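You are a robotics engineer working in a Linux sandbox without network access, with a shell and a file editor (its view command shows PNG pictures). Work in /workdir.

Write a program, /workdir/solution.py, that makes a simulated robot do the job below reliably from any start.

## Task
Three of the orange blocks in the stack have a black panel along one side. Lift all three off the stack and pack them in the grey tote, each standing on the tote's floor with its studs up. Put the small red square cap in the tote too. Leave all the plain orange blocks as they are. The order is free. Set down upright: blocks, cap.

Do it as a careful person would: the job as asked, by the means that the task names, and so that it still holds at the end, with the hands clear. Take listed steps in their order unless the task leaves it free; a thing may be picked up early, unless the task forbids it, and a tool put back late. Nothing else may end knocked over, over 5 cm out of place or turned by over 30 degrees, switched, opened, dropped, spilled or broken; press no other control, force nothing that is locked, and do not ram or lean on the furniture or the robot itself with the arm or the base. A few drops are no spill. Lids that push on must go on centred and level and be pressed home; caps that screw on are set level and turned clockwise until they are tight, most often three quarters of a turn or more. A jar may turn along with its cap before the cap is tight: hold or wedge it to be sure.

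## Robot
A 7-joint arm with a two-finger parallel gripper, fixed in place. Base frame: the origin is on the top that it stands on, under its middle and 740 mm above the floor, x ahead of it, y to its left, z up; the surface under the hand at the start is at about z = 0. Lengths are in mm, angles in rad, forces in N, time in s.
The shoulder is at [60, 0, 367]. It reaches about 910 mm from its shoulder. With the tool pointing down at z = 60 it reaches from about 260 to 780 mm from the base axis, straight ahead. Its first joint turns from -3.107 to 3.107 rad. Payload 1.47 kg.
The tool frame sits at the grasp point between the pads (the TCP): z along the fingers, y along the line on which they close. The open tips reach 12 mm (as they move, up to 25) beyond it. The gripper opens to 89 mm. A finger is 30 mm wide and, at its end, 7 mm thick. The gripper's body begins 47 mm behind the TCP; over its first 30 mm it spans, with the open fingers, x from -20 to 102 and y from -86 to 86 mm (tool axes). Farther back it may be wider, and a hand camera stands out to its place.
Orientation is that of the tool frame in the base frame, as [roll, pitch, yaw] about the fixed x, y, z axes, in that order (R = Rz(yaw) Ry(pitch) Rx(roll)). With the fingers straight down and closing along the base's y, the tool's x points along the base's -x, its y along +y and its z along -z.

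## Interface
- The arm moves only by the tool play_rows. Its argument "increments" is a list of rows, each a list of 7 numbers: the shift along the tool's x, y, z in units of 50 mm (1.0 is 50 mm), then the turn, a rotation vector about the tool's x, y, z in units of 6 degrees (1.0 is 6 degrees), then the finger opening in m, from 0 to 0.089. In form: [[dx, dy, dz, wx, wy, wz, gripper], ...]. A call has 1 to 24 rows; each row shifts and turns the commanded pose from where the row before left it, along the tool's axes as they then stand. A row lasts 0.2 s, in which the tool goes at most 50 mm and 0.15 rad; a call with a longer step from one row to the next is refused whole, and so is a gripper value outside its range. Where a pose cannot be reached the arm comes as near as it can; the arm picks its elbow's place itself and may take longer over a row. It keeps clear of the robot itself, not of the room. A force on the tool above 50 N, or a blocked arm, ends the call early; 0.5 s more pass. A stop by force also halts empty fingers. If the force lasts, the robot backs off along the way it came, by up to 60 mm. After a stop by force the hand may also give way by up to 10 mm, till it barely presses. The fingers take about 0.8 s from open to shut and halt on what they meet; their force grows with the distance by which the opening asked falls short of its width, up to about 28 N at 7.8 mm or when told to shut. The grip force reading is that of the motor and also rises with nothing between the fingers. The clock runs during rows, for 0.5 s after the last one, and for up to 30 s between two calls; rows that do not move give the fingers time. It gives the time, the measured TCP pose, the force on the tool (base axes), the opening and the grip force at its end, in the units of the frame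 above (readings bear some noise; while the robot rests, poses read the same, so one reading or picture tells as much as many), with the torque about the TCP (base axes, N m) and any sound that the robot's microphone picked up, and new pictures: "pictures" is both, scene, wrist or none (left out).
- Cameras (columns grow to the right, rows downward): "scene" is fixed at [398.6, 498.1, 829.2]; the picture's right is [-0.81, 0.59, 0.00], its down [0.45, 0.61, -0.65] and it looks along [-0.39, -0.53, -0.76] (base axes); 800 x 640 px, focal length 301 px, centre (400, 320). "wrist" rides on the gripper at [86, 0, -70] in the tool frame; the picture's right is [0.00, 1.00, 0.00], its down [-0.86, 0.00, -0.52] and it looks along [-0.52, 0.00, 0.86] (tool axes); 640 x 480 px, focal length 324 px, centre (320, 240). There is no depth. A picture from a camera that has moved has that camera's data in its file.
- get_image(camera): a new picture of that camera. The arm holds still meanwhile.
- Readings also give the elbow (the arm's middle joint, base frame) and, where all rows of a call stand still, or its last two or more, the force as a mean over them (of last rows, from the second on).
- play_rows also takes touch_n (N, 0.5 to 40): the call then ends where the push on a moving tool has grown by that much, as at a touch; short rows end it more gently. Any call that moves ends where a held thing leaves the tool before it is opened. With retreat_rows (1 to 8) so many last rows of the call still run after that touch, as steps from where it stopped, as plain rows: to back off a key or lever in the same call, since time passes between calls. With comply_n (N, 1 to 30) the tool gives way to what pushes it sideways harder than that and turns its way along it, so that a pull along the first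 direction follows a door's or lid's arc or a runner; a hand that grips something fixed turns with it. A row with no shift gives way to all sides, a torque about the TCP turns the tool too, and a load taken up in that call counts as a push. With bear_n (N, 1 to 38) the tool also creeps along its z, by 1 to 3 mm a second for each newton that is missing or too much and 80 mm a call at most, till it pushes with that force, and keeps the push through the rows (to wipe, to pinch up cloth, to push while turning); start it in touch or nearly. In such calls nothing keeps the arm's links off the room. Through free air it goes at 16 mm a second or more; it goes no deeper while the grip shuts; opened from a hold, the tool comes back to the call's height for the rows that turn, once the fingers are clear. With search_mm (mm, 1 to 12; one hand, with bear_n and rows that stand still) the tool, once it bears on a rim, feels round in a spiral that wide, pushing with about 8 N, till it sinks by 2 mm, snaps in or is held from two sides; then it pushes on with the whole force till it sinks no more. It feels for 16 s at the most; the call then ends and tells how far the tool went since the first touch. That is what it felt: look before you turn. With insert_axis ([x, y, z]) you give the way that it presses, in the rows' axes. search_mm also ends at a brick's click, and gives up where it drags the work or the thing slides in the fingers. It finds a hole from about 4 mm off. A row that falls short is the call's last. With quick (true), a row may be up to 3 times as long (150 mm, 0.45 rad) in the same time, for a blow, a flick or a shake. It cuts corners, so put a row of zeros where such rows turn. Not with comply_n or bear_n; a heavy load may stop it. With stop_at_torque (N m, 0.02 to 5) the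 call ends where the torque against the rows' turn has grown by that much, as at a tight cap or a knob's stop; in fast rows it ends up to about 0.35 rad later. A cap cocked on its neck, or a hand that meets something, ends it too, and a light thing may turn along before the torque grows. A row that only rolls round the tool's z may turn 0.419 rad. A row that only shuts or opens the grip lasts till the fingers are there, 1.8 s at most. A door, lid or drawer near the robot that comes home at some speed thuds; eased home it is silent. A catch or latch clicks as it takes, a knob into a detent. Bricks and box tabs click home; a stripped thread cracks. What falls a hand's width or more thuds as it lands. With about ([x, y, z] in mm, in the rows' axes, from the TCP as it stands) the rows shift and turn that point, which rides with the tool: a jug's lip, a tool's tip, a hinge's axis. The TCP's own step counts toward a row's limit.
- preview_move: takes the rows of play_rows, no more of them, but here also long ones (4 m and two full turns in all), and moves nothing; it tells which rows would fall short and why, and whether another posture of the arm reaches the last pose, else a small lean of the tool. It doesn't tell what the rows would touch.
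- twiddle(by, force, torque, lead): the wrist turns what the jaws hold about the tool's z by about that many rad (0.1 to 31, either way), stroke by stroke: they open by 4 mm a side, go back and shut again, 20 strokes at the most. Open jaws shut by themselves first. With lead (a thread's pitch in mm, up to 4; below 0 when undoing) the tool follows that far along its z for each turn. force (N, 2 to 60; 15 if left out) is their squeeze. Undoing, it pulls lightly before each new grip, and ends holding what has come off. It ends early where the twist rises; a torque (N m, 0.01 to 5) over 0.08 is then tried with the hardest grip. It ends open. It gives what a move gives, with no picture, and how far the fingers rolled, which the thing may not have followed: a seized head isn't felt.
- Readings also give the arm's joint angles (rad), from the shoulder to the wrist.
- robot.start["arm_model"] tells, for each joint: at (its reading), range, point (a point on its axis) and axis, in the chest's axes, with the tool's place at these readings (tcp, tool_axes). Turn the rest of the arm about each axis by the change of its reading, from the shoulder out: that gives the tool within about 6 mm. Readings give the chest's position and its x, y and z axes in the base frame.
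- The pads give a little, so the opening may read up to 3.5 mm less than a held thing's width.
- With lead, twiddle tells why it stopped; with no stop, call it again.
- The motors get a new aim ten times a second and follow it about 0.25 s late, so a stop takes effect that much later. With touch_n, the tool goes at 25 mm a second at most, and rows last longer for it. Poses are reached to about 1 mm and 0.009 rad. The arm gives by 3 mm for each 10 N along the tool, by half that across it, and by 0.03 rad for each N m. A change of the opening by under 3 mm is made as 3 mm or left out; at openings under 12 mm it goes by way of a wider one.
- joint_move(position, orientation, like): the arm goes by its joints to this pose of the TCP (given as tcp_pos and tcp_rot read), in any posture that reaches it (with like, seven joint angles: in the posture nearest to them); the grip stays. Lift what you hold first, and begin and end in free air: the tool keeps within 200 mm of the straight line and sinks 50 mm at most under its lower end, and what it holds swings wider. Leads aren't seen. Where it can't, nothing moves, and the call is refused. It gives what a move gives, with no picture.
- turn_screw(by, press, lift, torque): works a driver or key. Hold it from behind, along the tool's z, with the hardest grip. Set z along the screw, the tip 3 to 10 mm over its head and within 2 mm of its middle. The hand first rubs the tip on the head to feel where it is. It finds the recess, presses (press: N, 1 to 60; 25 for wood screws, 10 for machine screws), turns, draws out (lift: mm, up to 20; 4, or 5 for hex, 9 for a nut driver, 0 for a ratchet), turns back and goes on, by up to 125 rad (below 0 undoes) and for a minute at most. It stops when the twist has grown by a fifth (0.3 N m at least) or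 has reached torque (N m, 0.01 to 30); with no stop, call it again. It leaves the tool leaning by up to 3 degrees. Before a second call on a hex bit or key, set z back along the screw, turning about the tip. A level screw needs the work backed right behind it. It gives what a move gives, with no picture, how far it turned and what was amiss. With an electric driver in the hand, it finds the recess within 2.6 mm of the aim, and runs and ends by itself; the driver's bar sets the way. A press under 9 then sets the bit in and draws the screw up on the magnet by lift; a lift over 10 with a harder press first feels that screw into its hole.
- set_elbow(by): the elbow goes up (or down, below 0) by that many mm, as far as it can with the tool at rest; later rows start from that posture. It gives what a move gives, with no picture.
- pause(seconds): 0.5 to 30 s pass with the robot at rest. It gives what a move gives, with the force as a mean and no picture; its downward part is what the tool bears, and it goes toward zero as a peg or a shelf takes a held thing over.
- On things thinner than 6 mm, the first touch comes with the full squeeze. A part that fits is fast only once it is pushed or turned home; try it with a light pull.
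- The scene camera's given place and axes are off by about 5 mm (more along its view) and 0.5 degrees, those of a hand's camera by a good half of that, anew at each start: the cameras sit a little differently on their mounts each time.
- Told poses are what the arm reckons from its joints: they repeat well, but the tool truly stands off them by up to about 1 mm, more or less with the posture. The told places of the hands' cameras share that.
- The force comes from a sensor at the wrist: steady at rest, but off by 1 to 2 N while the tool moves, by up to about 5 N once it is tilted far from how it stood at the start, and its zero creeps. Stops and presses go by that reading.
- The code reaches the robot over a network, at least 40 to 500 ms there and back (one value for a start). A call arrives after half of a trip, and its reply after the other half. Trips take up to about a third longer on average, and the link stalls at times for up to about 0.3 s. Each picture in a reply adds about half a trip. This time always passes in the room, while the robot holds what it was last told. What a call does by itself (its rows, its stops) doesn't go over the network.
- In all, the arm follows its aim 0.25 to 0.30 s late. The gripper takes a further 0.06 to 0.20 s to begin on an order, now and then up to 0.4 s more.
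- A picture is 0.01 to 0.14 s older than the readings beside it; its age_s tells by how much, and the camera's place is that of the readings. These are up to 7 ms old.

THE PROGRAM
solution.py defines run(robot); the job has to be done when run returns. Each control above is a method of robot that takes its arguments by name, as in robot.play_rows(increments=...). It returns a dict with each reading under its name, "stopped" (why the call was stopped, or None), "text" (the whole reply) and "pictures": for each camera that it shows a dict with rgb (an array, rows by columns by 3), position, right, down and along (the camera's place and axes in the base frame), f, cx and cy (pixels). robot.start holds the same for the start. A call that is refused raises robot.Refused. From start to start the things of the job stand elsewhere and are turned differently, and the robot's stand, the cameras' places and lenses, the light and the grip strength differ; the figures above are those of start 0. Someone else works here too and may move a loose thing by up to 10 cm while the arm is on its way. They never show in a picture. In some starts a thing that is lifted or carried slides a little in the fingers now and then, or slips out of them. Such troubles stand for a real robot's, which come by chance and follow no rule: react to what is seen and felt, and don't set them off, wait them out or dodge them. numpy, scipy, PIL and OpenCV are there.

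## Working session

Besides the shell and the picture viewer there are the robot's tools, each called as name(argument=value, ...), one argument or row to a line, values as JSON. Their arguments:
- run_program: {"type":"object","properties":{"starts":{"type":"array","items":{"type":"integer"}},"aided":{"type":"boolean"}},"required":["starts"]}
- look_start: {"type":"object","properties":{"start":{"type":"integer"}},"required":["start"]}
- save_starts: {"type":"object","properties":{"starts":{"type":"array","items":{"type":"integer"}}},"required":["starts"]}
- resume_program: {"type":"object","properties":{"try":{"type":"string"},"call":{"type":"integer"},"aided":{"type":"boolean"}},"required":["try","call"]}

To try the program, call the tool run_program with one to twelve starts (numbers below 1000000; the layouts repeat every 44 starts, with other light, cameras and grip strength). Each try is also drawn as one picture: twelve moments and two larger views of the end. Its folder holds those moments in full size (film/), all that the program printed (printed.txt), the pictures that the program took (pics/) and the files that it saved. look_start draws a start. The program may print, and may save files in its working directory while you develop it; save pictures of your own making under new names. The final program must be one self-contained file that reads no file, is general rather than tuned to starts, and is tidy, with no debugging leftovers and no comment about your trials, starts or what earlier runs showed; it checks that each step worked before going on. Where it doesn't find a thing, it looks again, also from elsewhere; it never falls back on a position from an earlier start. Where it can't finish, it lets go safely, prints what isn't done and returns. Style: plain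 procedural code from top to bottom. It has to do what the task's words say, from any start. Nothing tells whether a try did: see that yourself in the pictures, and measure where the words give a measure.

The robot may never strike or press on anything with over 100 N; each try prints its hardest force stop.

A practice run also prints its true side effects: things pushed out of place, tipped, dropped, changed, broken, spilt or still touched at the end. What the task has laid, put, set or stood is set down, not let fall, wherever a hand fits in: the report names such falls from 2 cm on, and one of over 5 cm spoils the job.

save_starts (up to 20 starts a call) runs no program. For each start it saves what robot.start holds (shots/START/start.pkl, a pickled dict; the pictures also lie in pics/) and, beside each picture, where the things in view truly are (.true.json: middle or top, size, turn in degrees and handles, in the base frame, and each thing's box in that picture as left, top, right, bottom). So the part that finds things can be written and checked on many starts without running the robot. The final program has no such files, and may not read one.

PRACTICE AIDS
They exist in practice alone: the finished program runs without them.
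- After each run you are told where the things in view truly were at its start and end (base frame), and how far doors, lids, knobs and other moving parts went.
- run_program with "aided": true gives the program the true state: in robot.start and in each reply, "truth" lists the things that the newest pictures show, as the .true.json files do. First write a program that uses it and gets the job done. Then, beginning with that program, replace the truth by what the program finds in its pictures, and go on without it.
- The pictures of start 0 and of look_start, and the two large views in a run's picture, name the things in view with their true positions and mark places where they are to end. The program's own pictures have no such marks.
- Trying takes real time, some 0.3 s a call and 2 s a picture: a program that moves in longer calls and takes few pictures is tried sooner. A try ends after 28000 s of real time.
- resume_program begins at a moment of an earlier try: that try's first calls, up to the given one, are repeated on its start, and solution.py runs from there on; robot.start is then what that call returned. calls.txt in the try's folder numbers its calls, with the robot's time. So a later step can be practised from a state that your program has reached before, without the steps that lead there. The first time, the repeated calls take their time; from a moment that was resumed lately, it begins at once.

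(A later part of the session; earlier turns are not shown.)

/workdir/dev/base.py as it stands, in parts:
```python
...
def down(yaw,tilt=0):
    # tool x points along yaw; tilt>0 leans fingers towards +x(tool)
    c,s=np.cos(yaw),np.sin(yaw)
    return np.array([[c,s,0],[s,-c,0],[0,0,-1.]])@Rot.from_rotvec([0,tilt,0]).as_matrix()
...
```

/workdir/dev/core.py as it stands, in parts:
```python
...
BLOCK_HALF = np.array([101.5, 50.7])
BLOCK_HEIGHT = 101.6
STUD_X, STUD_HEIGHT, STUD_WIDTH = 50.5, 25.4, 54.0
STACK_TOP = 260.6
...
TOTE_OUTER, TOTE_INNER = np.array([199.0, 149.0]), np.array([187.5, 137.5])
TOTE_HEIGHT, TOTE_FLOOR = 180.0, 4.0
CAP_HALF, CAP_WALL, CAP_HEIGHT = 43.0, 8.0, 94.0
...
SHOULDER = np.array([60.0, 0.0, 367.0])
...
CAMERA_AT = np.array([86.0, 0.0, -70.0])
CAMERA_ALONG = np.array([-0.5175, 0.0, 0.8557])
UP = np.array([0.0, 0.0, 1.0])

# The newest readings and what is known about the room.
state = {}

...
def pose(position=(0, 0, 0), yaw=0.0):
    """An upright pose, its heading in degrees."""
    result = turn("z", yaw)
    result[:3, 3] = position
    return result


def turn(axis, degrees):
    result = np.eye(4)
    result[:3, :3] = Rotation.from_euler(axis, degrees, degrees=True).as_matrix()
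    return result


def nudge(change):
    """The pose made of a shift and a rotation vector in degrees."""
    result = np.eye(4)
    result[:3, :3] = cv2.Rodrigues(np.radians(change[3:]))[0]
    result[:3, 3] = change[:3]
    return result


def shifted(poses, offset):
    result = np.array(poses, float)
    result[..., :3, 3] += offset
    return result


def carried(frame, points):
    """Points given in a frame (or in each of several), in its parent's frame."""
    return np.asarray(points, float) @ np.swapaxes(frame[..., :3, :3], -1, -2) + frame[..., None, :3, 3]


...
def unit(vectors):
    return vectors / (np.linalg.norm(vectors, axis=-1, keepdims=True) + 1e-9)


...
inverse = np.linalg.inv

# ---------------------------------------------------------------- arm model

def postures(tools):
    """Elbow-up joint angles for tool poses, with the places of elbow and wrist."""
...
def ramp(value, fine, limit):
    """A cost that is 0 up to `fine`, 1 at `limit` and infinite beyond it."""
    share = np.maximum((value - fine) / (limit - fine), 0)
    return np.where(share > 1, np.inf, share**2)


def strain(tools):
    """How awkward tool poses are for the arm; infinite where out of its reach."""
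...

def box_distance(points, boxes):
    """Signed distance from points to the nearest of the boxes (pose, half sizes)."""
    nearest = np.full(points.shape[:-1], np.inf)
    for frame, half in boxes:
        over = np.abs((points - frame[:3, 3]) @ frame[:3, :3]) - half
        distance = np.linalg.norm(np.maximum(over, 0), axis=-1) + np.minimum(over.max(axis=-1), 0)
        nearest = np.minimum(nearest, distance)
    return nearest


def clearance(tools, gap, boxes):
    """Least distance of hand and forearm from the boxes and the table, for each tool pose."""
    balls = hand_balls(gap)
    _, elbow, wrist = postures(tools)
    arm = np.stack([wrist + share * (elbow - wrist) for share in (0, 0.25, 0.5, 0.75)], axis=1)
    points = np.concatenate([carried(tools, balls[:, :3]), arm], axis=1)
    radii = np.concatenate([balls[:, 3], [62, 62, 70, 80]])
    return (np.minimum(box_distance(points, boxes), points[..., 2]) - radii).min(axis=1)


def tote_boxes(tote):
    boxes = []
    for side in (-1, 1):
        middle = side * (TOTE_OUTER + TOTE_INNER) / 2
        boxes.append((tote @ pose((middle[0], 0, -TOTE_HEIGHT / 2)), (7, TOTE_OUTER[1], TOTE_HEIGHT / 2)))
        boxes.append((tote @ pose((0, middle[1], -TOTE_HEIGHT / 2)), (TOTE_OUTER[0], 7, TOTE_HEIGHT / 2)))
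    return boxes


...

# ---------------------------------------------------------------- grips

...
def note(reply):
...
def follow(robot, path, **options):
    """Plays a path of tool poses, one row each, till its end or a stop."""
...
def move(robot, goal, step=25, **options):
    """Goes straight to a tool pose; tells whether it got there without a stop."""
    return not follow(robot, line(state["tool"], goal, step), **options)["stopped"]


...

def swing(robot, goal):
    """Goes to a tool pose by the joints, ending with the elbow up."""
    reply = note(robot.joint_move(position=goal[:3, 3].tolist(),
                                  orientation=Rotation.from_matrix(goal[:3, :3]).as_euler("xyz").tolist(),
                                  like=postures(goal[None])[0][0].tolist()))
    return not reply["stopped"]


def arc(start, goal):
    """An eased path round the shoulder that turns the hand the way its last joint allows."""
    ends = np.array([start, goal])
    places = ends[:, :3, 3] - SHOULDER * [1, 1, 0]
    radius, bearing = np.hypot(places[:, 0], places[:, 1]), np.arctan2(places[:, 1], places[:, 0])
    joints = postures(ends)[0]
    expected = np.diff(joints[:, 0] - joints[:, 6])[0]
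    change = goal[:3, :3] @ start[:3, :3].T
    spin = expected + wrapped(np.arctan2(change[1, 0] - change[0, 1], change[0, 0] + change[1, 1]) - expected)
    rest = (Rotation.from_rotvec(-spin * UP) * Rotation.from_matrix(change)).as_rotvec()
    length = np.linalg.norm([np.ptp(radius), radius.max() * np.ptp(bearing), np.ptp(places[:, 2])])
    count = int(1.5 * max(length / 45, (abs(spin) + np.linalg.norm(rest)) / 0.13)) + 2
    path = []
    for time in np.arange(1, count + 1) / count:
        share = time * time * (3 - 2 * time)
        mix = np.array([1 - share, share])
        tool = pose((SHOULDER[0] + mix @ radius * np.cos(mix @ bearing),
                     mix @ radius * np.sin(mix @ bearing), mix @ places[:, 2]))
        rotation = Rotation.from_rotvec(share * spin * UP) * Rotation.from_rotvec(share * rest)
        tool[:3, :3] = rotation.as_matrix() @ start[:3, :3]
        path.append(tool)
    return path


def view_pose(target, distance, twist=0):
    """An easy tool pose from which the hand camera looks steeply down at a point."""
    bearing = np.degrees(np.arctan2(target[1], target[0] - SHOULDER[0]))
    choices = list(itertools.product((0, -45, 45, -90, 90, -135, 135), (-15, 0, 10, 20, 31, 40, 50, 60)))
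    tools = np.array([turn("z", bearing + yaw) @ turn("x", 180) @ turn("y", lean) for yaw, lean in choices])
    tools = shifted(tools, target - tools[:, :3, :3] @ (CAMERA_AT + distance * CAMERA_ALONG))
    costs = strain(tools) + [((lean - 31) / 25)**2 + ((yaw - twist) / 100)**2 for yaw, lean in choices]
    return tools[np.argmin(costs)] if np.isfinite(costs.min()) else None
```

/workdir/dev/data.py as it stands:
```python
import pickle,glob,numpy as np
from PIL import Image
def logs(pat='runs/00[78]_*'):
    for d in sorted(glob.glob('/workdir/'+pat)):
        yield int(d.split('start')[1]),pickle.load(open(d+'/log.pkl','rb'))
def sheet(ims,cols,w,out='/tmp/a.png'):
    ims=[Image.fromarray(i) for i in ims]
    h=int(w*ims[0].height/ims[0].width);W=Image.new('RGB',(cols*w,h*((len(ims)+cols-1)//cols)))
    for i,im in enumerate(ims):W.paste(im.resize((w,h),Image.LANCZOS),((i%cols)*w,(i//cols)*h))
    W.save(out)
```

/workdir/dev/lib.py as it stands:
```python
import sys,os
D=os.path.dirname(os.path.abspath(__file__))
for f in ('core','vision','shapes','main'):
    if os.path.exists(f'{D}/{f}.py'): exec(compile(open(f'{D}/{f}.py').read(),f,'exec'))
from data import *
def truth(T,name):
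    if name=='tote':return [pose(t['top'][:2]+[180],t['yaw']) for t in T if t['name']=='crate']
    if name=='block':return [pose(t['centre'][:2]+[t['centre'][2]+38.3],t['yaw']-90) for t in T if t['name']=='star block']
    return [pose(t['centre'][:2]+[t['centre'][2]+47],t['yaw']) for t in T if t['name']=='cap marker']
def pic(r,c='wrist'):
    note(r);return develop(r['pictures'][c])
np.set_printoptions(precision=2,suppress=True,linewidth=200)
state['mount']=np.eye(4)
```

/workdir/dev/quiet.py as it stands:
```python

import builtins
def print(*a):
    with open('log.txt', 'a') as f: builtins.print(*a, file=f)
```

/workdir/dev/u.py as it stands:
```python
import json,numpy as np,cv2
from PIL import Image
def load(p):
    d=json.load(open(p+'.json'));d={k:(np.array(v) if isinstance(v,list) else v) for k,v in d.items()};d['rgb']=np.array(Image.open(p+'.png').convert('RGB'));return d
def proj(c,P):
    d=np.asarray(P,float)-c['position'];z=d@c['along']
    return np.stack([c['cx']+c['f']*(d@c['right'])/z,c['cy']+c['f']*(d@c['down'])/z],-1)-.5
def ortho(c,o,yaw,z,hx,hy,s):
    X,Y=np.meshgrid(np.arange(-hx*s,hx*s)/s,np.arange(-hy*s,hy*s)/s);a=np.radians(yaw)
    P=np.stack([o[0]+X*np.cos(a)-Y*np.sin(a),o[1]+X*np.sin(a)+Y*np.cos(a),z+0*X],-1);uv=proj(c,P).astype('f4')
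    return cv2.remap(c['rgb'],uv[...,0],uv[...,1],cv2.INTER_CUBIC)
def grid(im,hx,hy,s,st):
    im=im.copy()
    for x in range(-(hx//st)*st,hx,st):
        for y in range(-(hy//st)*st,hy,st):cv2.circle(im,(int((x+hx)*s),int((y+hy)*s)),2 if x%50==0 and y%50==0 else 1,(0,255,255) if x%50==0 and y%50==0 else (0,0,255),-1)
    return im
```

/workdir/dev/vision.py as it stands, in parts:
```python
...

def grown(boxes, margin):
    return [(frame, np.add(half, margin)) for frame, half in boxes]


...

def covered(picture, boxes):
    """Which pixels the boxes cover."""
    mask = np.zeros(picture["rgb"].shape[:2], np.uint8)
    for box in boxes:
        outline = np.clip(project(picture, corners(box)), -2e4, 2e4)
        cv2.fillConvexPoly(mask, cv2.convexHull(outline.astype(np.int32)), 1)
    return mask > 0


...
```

```bash
cd /workdir/runs; for s in 007_start1 008_start3 008_start5 007_start6 008_start11 008_start18 008_start24; do echo == $s; cat $s/log.txt $s/printed.txt 2>/dev/null | grep -E "^(cap_)?(gripped|lifted|hover|set)|STOP" | sed 's/stopped in//; s/the commanded.*//' | cut -c1-90 | awk '{printf "%s | ", $0} /^(cap_)?set/{print ""}'; echo; done | sed 's/STOP [a-z]*lower[^|]*|//g; s/  */ /g' | cut -c1-330
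```

```text
== 007_start1
gripped 17.1 gap 52.6 20.9 off [-1. -0. 0.] yaw 0 tilt 0 | lifted 20.1 gap 52.6 20.4 off [-1. -0. 1.] yaw 1 tilt 0 | hover 30.8 gap 52.6 21.3 off [-1. -1. 0.] yaw 1 tilt 0 | set 42.6 gap 52.6 20.9 off [-1. -1. 0.] yaw 1 tilt 0 | 
gripped 66.3 gap 53.0 20.8 off [-1. -0. -0.] yaw -0 tilt 0 | lifted 69.4 gap 53.0 20.9 off [-1. -0. 0.] yaw -0 tilt 0 | STOP out 71.7 [557.7, -221.6, 322.5] 0.0 row 6: the held thing left the tool; | hover 83.0 gap 0.0 14.9 off [ 70. 175. -215.] yaw 1 tilt 0 | gripped 102.5 gap 53.0 20.9 off [-0. 0. 0.] yaw -0 tilt 0 | lifted 10
cap_gripped 157.2 gap 8.2 20.6 off [ 1. -1. -0.] yaw -0 tilt 0 | cap_lifted 161.2 gap 8.2 20.5 off [ 0. -2. 0.] yaw -0 tilt 0 | cap_hover 168.7 gap 8.2 21.0 off [ 0. -1. -0.] yaw 0 tilt 0 | cap_set 176.1 gap 8.2 21.0 off [ 0. -1. 1.] yaw 0 tilt 0 | 

== 008_start3
gripped 18.8 gap 53.2 28.1 off [ 0. -1. -1.] yaw 0 tilt 0 | lifted 21.8 gap 53.2 27.7 off [-1. -0. -2.] yaw 1 tilt 0 | hover 35.3 gap 51.1 27.4 off [ 0. -1. -8.] yaw -0 tilt 1 | set 46.5 gap 51.1 28.0 off [ 0. -1. -8.] yaw -0 tilt 1 | 
gripped 70.3 gap 53.6 27.8 off [-0. 0. -0.] yaw -0 tilt 0 | lifted 73.3 gap 53.6 27.4 off [-0. 0. -0.] yaw -0 tilt 0 | hover 87.6 gap 49.6 22.4 off [ -1. 2. -13.] yaw 0 tilt 1 | set 98.7 gap 49.6 22.3 off [ -0. 2. -13.] yaw -0 tilt 0 | 
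gripped 121.9 gap 53.6 27.7 off [-1. -0. -0.] yaw 0 tilt 0 | lifted 124.9 gap 53.6 28.0 off [-0. 1. -0.] yaw 1 tilt 0 | hover 142.2 gap 53.6 28.0 off [-1. 1. -0.] yaw 1 tilt 0 | set 153.9 gap 53.6 27.9 off [-1. 2. -0.] yaw 1 tilt 0 | 
cap_gripped 187.6 gap 8.0 27.9 off [-0. -1. 0.] yaw 0 tilt 0 | cap_lifted 191.6 gap 8.0 27.8 off [-0. -1. 0.] yaw -0 tilt 0 | cap_hover 201.6 gap 8.0 27.4 off [ 0. -1. -11.] yaw 0 tilt 1 | cap_set 208.6 gap 8.0 27.6 off [ 0. -1. -12.] yaw 0 tilt 1 | 

== 008_start5
gripped 15.1 gap 52.5 26.9 off [-1. -0. -2.] yaw 1 tilt 0 | lifted 17.7 gap 52.5 27.7 off [-1. -1. -1.] yaw 1 tilt 0 | hover 35.2 gap 47.2 27.8 off [ -6. 0. -13.] yaw -0 tilt 5 | set 45.2 gap 47.2 27.3 off [ -5. 1. -13.] yaw -1 tilt 5 | 
gripped 68.4 gap 53.1 27.7 off [ 0. 0. -1.] yaw -0 tilt 0 | lifted 70.9 gap 53.1 27.2 off [ 0. 0. -1.] yaw -0 tilt 0 | STOP carry 77.2 [629.4, -16.9, 401.6] 0.0 row 10: the held thing left the tool; | hover 80.5 gap 0.0 22.7 off [ 173. 68. -215.] yaw -0 tilt 0 | gripped 98.1 gap 53.1 28.0 off [-0. 1. -0.] yaw -0 tilt 0 | lifted 
cap_gripped 151.1 gap 7.9 28.3 off [-0. 0. -0.] yaw -0 tilt 0 | cap_lifted 154.7 gap 7.9 28.0 off [-0. 0. -1.] yaw 0 tilt 0 | cap_hover 163.3 gap 7.9 28.5 off [-0. 1. -1.] yaw -0 tilt 0 | cap_set 170.2 gap 7.9 28.0 off [-0. 1. -0.] yaw 0 tilt 0 | 

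== 007_start6
gripped 18.5 gap 53.6 27.6 off [ 0. 1. -0.] yaw -0 tilt 0 | lifted 21.5 gap 53.6 28.3 off [-0. 1. -0.] yaw -0 tilt 1 | hover 34.0 gap 52.1 24.1 off [-0. 1. -5.] yaw -0 tilt 1 | set 45.3 gap 52.1 24.1 off [-0. 2. -4.] yaw 0 tilt 0 | 
gripped 69.3 gap 53.6 27.6 off [-1. -0. -0.] yaw 0 tilt 0 | lifted 72.2 gap 53.2 27.0 off [-0. -0. -0.] yaw 0 tilt 0 | hover 87.0 gap 53.2 27.0 off [-0. -0. -0.] yaw -0 tilt 0 | set 98.5 gap 53.2 27.7 off [ 0. -0. 1.] yaw -0 tilt 0 | 
gripped 119.9 gap 53.2 27.4 off [-0. -0. -0.] yaw -0 tilt 0 | lifted 122.9 gap 53.2 27.2 off [-1. -0. -0.] yaw 0 tilt 0 | hover 138.2 gap 50.0 26.9 off [ 1. -0. -12.] yaw 0 tilt 1 | set 149.1 gap 48.5 22.7 off [ 1. -0. -17.] yaw 0 tilt 0 | 
cap_gripped 174.3 gap 8.0 27.7 off [-1. -0. 0.] yaw 0 tilt 0 | cap_lifted 178.5 gap 8.0 28.1 off [-0. -1. 1.] yaw -0 tilt 0 | cap_hover 189.0 gap 8.0 28.4 off [-0. -1. 1.] yaw -0 tilt 0 | cap_set 196.4 gap 8.0 27.8 off [-0. -1. 0.] yaw 0 tilt 0 | 

== 008_start11
gripped 21.7 gap 53.2 27.8 off [-0. -1. -0.] yaw 0 tilt 0 | lifted 24.6 gap 53.2 27.1 off [-1. -0. -0.] yaw 0 tilt 1 | hover 36.7 gap 53.2 27.9 off [ 1. -1. -1.] yaw -0 tilt 0 | set 48.2 gap 53.2 27.6 off [ 0. -1. -1.] yaw -0 tilt 0 | 
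gripped 71.5 gap 53.2 27.5 off [-0. -0. -1.] yaw 0 tilt 0 | lifted 74.5 gap 53.2 27.0 off [-0. -0. -1.] yaw 0 tilt 0 | hover 89.9 gap 51.6 27.7 off [-0. -0. -6.] yaw -0 tilt 1 | set 101.0 gap 50.0 25.8 off [ -1. 1. -11.] yaw 0 tilt 0 | 
gripped 124.7 gap 53.2 27.8 off [-1. 1. -0.] yaw 0 tilt 0 | lifted 127.6 gap 53.2 27.8 off [-0. 1. -0.] yaw 0 tilt 0 | hover 139.7 gap 51.1 28.2 off [-1. 1. -8.] yaw -0 tilt 1 | set 150.9 gap 51.1 27.7 off [-1. 2. -7.] yaw 0 tilt 0 | 
cap_gripped 176.8 gap 8.0 28.2 off [-0. 1. 1.] yaw -1 tilt 0 | cap_lifted 180.8 gap 8.0 27.6 off [1. 1. 1.] yaw 0 tilt 0 | STOP capcarry 183.1 [355.7, -256.0, 320.5] 0.0 row 7: the held thing left the tool; | cap_hover 187.2 gap 0.0 20.2 off [-490. 189. -230.] yaw -23 tilt 0 | cap_set 194.4 gap 0.0 20.7 off [-490. 188. -101.] ya

== 008_start18
gripped 17.7 gap 53.7 28.1 off [-0. -0. 0.] yaw 0 tilt 0 | lifted 20.3 gap 53.7 27.3 off [ 0. -0. 1.] yaw 1 tilt 0 | STOP out 22.1 [38.6, 441.3, 322.5] 10.8 row 6: the held thing left the tool; | hover 35.0 gap 0.0 23.1 off [ 237. 695. -233.] yaw -41 tilt 90 | gripped 53.2 gap 53.2 27.5 off [-0. -0. -1.] yaw 0 tilt 0 | lifted 56
cap_gripped 147.8 gap 7.9 27.9 off [-0. -0. 0.] yaw 0 tilt 0 | cap_lifted 151.5 gap 7.9 28.3 off [-0. -1. 1.] yaw 0 tilt 0 | STOP capcarry 155.0 [718.2, 187.1, 320.2] 0.0 row 15: the held thing left the tool; | cap_hover 160.6 gap 0.0 21.6 off [ 50. 444. -231.] yaw -11 tilt 0 | cap_set 167.4 gap 0.0 21.9 off [ 50. 445. -102.] ya

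== 008_start24
gripped 15.6 gap 52.8 27.5 off [-1. -0. -0.] yaw 1 tilt 0 | lifted 18.2 gap 52.8 27.5 off [-0. -0. -1.] yaw 1 tilt 0 | hover 27.1 gap 49.5 27.1 off [-2. -0. -8.] yaw 0 tilt 2 | set 37.2 gap 49.5 27.6 off [-2. 0. -9.] yaw -0 tilt 2 | 
gripped 59.4 gap 53.7 27.6 off [0. 0. 0.] yaw 0 tilt 0 | lifted 61.9 gap 53.7 27.4 off [-0. 0. 1.] yaw 1 tilt 0 | hover 71.0 gap 51.9 28.5 off [ 1. 1. -6.] yaw -0 tilt 1 | set 81.5 gap 51.9 27.5 off [ 0. 1. -6.] yaw 0 tilt 0 | 
gripped 102.1 gap 53.7 28.0 off [-0. -1. 0.] yaw -0 tilt 0 | lifted 104.5 gap 53.7 27.7 off [-1. -0. 0.] yaw -0 tilt 0 | hover 115.4 gap 53.7 27.0 off [0. 0. 0.] yaw 0 tilt 0 | set 126.3 gap 52.4 25.0 off [ 0. -0. -4.] yaw -0 tilt 0 | 
cap_gripped 149.2 gap 7.9 27.9 off [-1. -0. -0.] yaw 0 tilt 0 | cap_lifted 152.6 gap 7.9 28.0 off [ 0. -0. -1.] yaw 0 tilt 1 | cap_hover 166.7 gap 7.9 27.6 off [ 1. -0. -1.] yaw -0 tilt 0 | cap_set 173.6 gap 7.9 28.0 off [ 1. -1. -0.] yaw 0 tilt 0 | 
```

```bash
cd /workdir/dev; cat > t4.py <<'E'
from lib import *
ims=[]
for s,L in logs():
    if s in (3,6,24):
        for t,r,g in L:
            if t in('hover','cap_hover'):
                p=pic(r);im=p['rgb'].copy();m=np.isnan(p['red']);im[m]=im[m]//2+[0,60,60];ims.append(im)
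sheet(ims,4,420)
E
python3 t4.py
```

```text
(no output)
```

View /tmp/a.png

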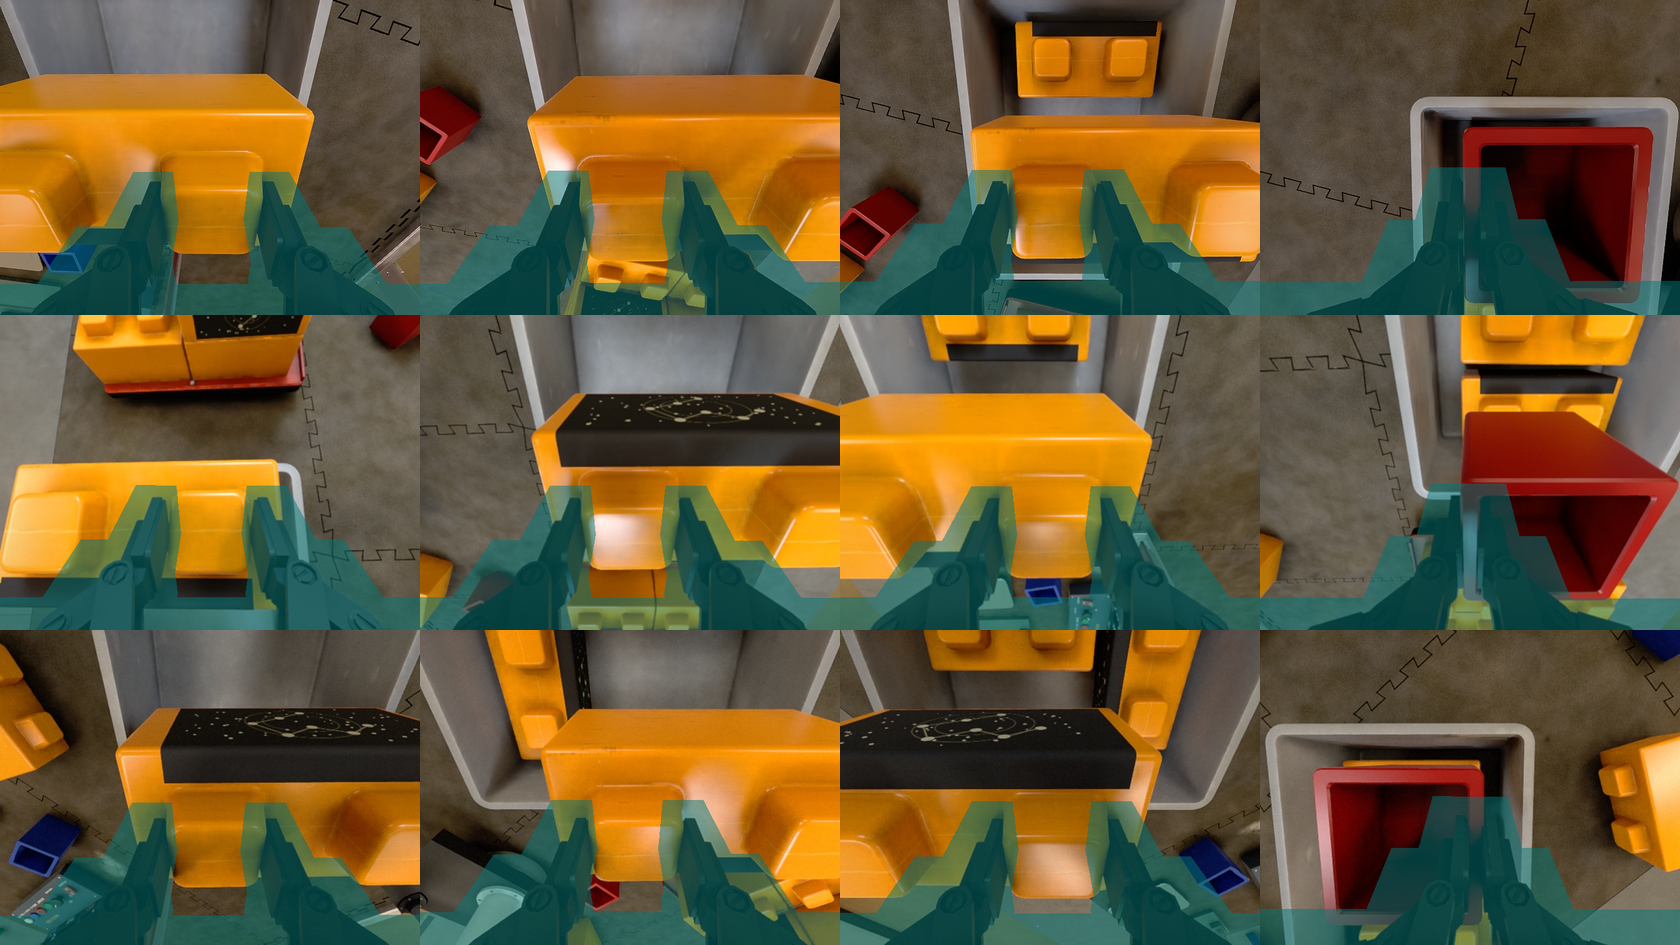

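```bash
cd /workdir/dev; cp core.py core_v1.py; cp vision.py vision_v1.py
python3 - <<'E'
s=open('core.py').read()
a=s.index('def box_distance'); b=s.index('def clearance')
s=s[:a]+'''def box_distance(points, boxes):
    """Signed distance from points to the nearest of the boxes, up to 100 mm."""
    nearest = np.full(points.shape[:-1], 100.0)
    low, high = points.reshape(-1, 3).min(axis=0), points.reshape(-1, 3).max(axis=0)
    for frame, half in boxes:
        if np.linalg.norm(np.clip(frame[:3, 3], low, high) - frame[:3, 3]) < np.linalg.norm(half) + 100:
            over = np.abs((points - frame[:3, 3]) @ frame[:3, :3]) - half
            distance = np.linalg.norm(np.maximum(over, 0), axis=-1) + np.minimum(over.max(axis=-1), 0)
            nearest = np.minimum(nearest, distance)
    return nearest


'''+s[b:]
a=s.index('def tote_boxes'); b=s.index('# ---------------------------------------------------------------- grips')
s=s[:a]+s[b:]
s=s.replace('''# ---------------------------------------------------------------- arm model
''','''# ---------------------------------------------------------------- shapes

# A shape is a list of boxes (pose, half sizes); the first one is the thing's body.
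BLOCK_SHAPE = [(pose((0, 0, -BLOCK_HEIGHT / 2)), (*BLOCK_HALF, BLOCK_HEIGHT / 2)),
               (pose((-STUD_X, 0, 0)), (24.5, 24.5, STUD_HEIGHT)), (pose((STUD_X, 0, 0)), (24.5, 24.5, STUD_HEIGHT))]
CAP_SHAPE = [(pose((0, 0, -CAP_HEIGHT / 2)), (CAP_HALF, CAP_HALF, CAP_HEIGHT / 2))]
TOTE_SHAPE = [wall for x, y in ((TOTE_OUTER + TOTE_INNER) / 2, -(TOTE_OUTER + TOTE_INNER) / 2)
              for wall in ((pose((x, 0, -TOTE_HEIGHT / 2)), (7, TOTE_OUTER[1], TOTE_HEIGHT / 2)),
                           (pose((0, y, -TOTE_HEIGHT / 2)), (TOTE_OUTER[0], 7, TOTE_HEIGHT / 2)))]


def solid(shape, frame, margin=0):
    """The boxes of a shape at a pose, grown by a margin."""
    return [(frame @ part, np.add(half, margin)) for part, half in shape]


def corners(box):
    return carried(box[0], CORNER_SIGNS * box[1])


def lowest(shape, frame):
    return min(corners(box)[:, 2].min() for box in solid(shape, frame))


def middle(thing):
    return (thing["pose"] @ thing["shape"][0][0])[:3, 3]


def in_tote(point):
    return bool(np.all(np.abs(carried(inverse(state["tote"]), [point])[0, :2]) < TOTE_INNER))


def tote_walls(margin=0):
    return [] if state["tote"] is None else solid(TOTE_SHAPE, state["tote"], margin)


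def others(thing, margin=0, colour=None):
    """The boxes of all known things but this one and the tote, or of those of one colour."""
    return [box for other in state["things"] + state["scenery"]
            if other is not thing and colour in (None, other["colour"])
            for box in solid(other["shape"], other["pose"], margin)]


# ---------------------------------------------------------------- arm model
''')
s=s.replace('''UP = np.array([0.0, 0.0, 1.0])
''','''UP = np.array([0.0, 0.0, 1.0])
CORNER_SIGNS = np.array(list(itertools.product((-1, 1), repeat=3)))
TRAVEL_HEIGHT = 380.0
''')
a=s.index('def swing'); b=s.index('def arc')
s=s[:a]+s[b:]
a=s.index('def view_pose')
s=s[:a]+'''def swing(robot, goal):
    """Goes to a tool pose by the joints, ending with the elbow up, or else along an arc."""
    try:
        reply = note(robot.joint_move(position=goal[:3, 3].tolist(),
                                      orientation=Rotation.from_matrix(goal[:3, :3]).as_euler("xyz").tolist(),
                                      like=postures(goal[None])[0][0].tolist()))
    except robot.Refused:
        reply = follow(robot, arc(state["tool"], goal))
    return not reply["stopped"]


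def raised(tool, height):
    """A tool pose brought up to a height, and in or out as far as the arm's reach asks."""
    steps = np.arange(-300, 151, 10)
    offsets = UP * max(height - tool[2, 3], 0) + steps[:, None] * unit((tool[:3, 3] - SHOULDER) * [1, 1, 0])
    tools = shifted([tool] * len(steps), offsets)
    return tools[np.argmin(np.minimum(strain(tools), 1e3) + (steps / 40)**2)]


def travel(robot, goal):
    """Takes the hand to a pose, passing above everything and feeling its way down."""
    if state["tool"][2, 3] < TRAVEL_HEIGHT - 5:
        move(robot, raised(state["tool"], TRAVEL_HEIGHT))
    arrived = swing(robot, raised(goal, TRAVEL_HEIGHT) if goal[2, 3] < TRAVEL_HEIGHT else goal)
    return arrived and (goal[2, 3] >= TRAVEL_HEIGHT or move(robot, goal, touch_n=8))


def view_pose(target, distance, twist=0, aside=0):
    """An easy tool pose from which the hand camera looks down at a point.

    The camera is turned by about `twist` round its line of sight, which leans sideways by `aside`.
    """
    bearing = np.degrees(np.arctan2(target[1], target[0] - SHOULDER[0]))
    sight = CAMERA_ALONG if state["held"] is None else UP
    downward = turn("x", 180) @ turn("y", np.degrees(np.arccos(sight[2])))
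    tools, costs = [], []
    for yaw, slant in itertools.product(range(-135, 136, 45), range(-30, 61, 10)):
        tool = turn("z", bearing) @ turn("y", -slant) @ turn("x", aside) @ turn("z", yaw) @ downward
        for scale in (0.85, 1, 1.25, 1.6):
            tools.append(shifted(tool, target - tool[:3, :3] @ (CAMERA_AT + scale * distance * sight)))
            costs.append((slant / 22)**2 + ((yaw - twist) / 35)**2 + 5 * abs(scale - 1))
    tools = np.array(tools)
    costs += strain(tools) + ramp(clearance(tools, 89, tote_walls() + others(state["held"])), 60, 30)
    return tools[np.argmin(costs)] if np.isfinite(costs.min()) else None
'''
s=s.replace('''    result = np.eye(4)
    result[:3, :3] = Rotation.from_euler(axis, degrees, degrees=True).as_matrix()
    return result
''','''    return nudge(degrees * np.eye(6)[3 + "xyz".index(axis)])
''')
open('core.py','w').write(s)
s=open('vision.py').read()
a=s.index('def grown'); b=s.index('def covered')
s=s[:a]+s[b:]
open('vision.py','w').write(s)
s=open('lib.py').read()
s=s.replace("state['mount']=np.eye(4)","state.update(mount=np.eye(4),tote=None,held=None,things=[],scenery=[])")
open('lib.py','w').write(s)
E
cat > sweep.py <<'E'

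import pickle
def run(robot):
    note(robot.start); state.update(opening=89,mount=np.eye(4),tote=None,held=None,things=[],scenery=[]); log = []
    T = robot.start['truth']
    def snap(tag):
        r = follow(robot, [state['tool']], pictures='wrist'); log.append((tag, r, None)); print(tag, r['clock'], r['joint angles'], r['tcp_pos'])
    for b in (-90, -45, 0, 45, 90):
        travel(robot, view_pose(np.array([60 + 520 * np.cos(np.radians(b)), 520 * np.sin(np.radians(b)), 0]), 790)); snap('sweep')
        T = T + log[-1][1]['truth']
    c = [np.array(t['centre'][:2] + [180]) for t in T if t['name'] == 'grey tote'][0]
    for d, tw in ((290, -90), (450, 0), (290, 90)):
        travel(robot, view_pose(c, d, tw)); snap('tote')
    B = [np.array(t['centre'][:2] + [STACK_TOP]) for t in T if t['name'] == 'star block'][:3]
    travel(robot, view_pose(B[1], 380)); snap('stack')
    for c in B:
        travel(robot, view_pose(c, 260)); snap('block')
    c = [np.array(t['centre']) for t in T if t['name'] == 'cap marker'][0]
    for a in (-20, 20):
        travel(robot, view_pose(c, 420, 0, a)); snap('cap')
    pickle.dump(log, open('log.pkl', 'wb'))
E
cat core.py quiet.py sweep.py > ../solution.py
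cat > t5.py <<'E'
from lib import *
import u
for s in (0,1,2,4,6,7,10,11,15,17,18,20,31):
    r=pickle.load(open(f'../shots/{s}/start.pkl','rb'));print(s,r['tcp_pos'],r['joint angles'][0],r['pictures']['scene']['position'])
sheet([np.array(Image.open(f'../shots/{s}/pics/000_scene.png').convert('RGB')) for s in (1,2,4,6,7,10,11,15,17,18,20,31)],4,440)
E
python3 t5.py
```

```text
0 [425.3, -283.4, 434.5] -0.707 [398.6 498.1 829.2]
1 [425.1, 5.3, 447.8] 1.353 [220.1 647.2 669.7]
2 [446.4, 8.7, 451.4] 1.4 [  52.1 -498.   669.7]
4 [49.6, -464.7, 389.7] -1.602 [ 220.3 -648.7  828.5]
6 [213.1, 397.3, 378.9] 1.063 [399.6 499.9 751.5]
7 [379.7, -70.6, 476.7] -1.672 [399.5 647.9 752.3]
10 [293.6, 306.8, 472.5] 0.792 [399.6 648.3 751.9]
11 [429.9, -36.9, 413.8] 1.295 [ 220.7 -497.9  829.1]
15 [298.5, 116.9, 479.6] 1.03 [ 52.3 499.9 829. ]
17 [29.2, 371.2, 485.5] 1.527 [220.4 648.2 752. ]
18 [379.5, 96.3, 422.8] 1.197 [ 400.3 -647.2  592.9]
20 [463.4, 264.4, 470.0] 0.475 [ 219.4 -497.7  829.2]
31 [210.3, 291.5, 387.9] 0.902 [ 50.8 499.3 828.5]
```

View /tmp/a.png

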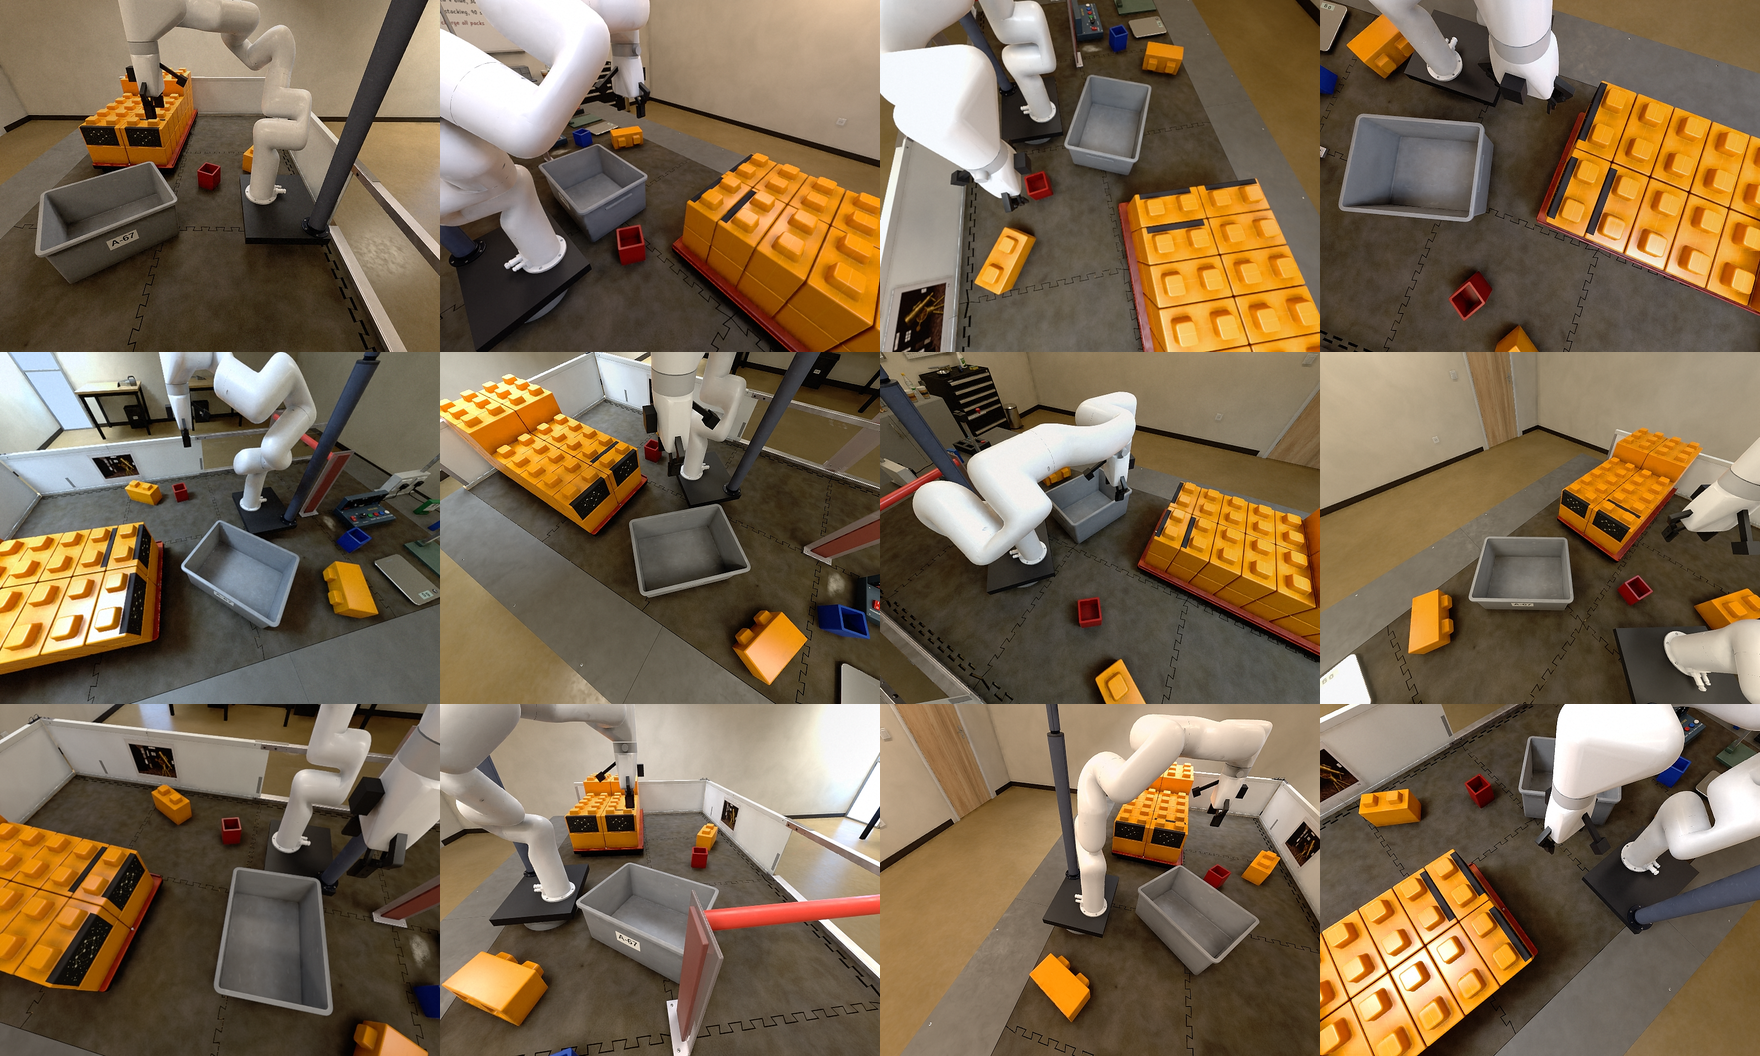

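```bash
cd /workdir/dev; cat > t5.py <<'E'
from lib import *
import u
ims=[]
for s in (0,1,31,17):
    c=pickle.load(open(f'../shots/{s}/start.pkl','rb'))['pictures']['scene'];c={k:np.array(v) for k,v in c.items()}
    ims.append(u.grid(u.ortho(c,(0,0),0,100,300,300,1),300,300,1,50))
sheet(ims,2,600)
E
python3 t5.py
```

```text
(no output)
```

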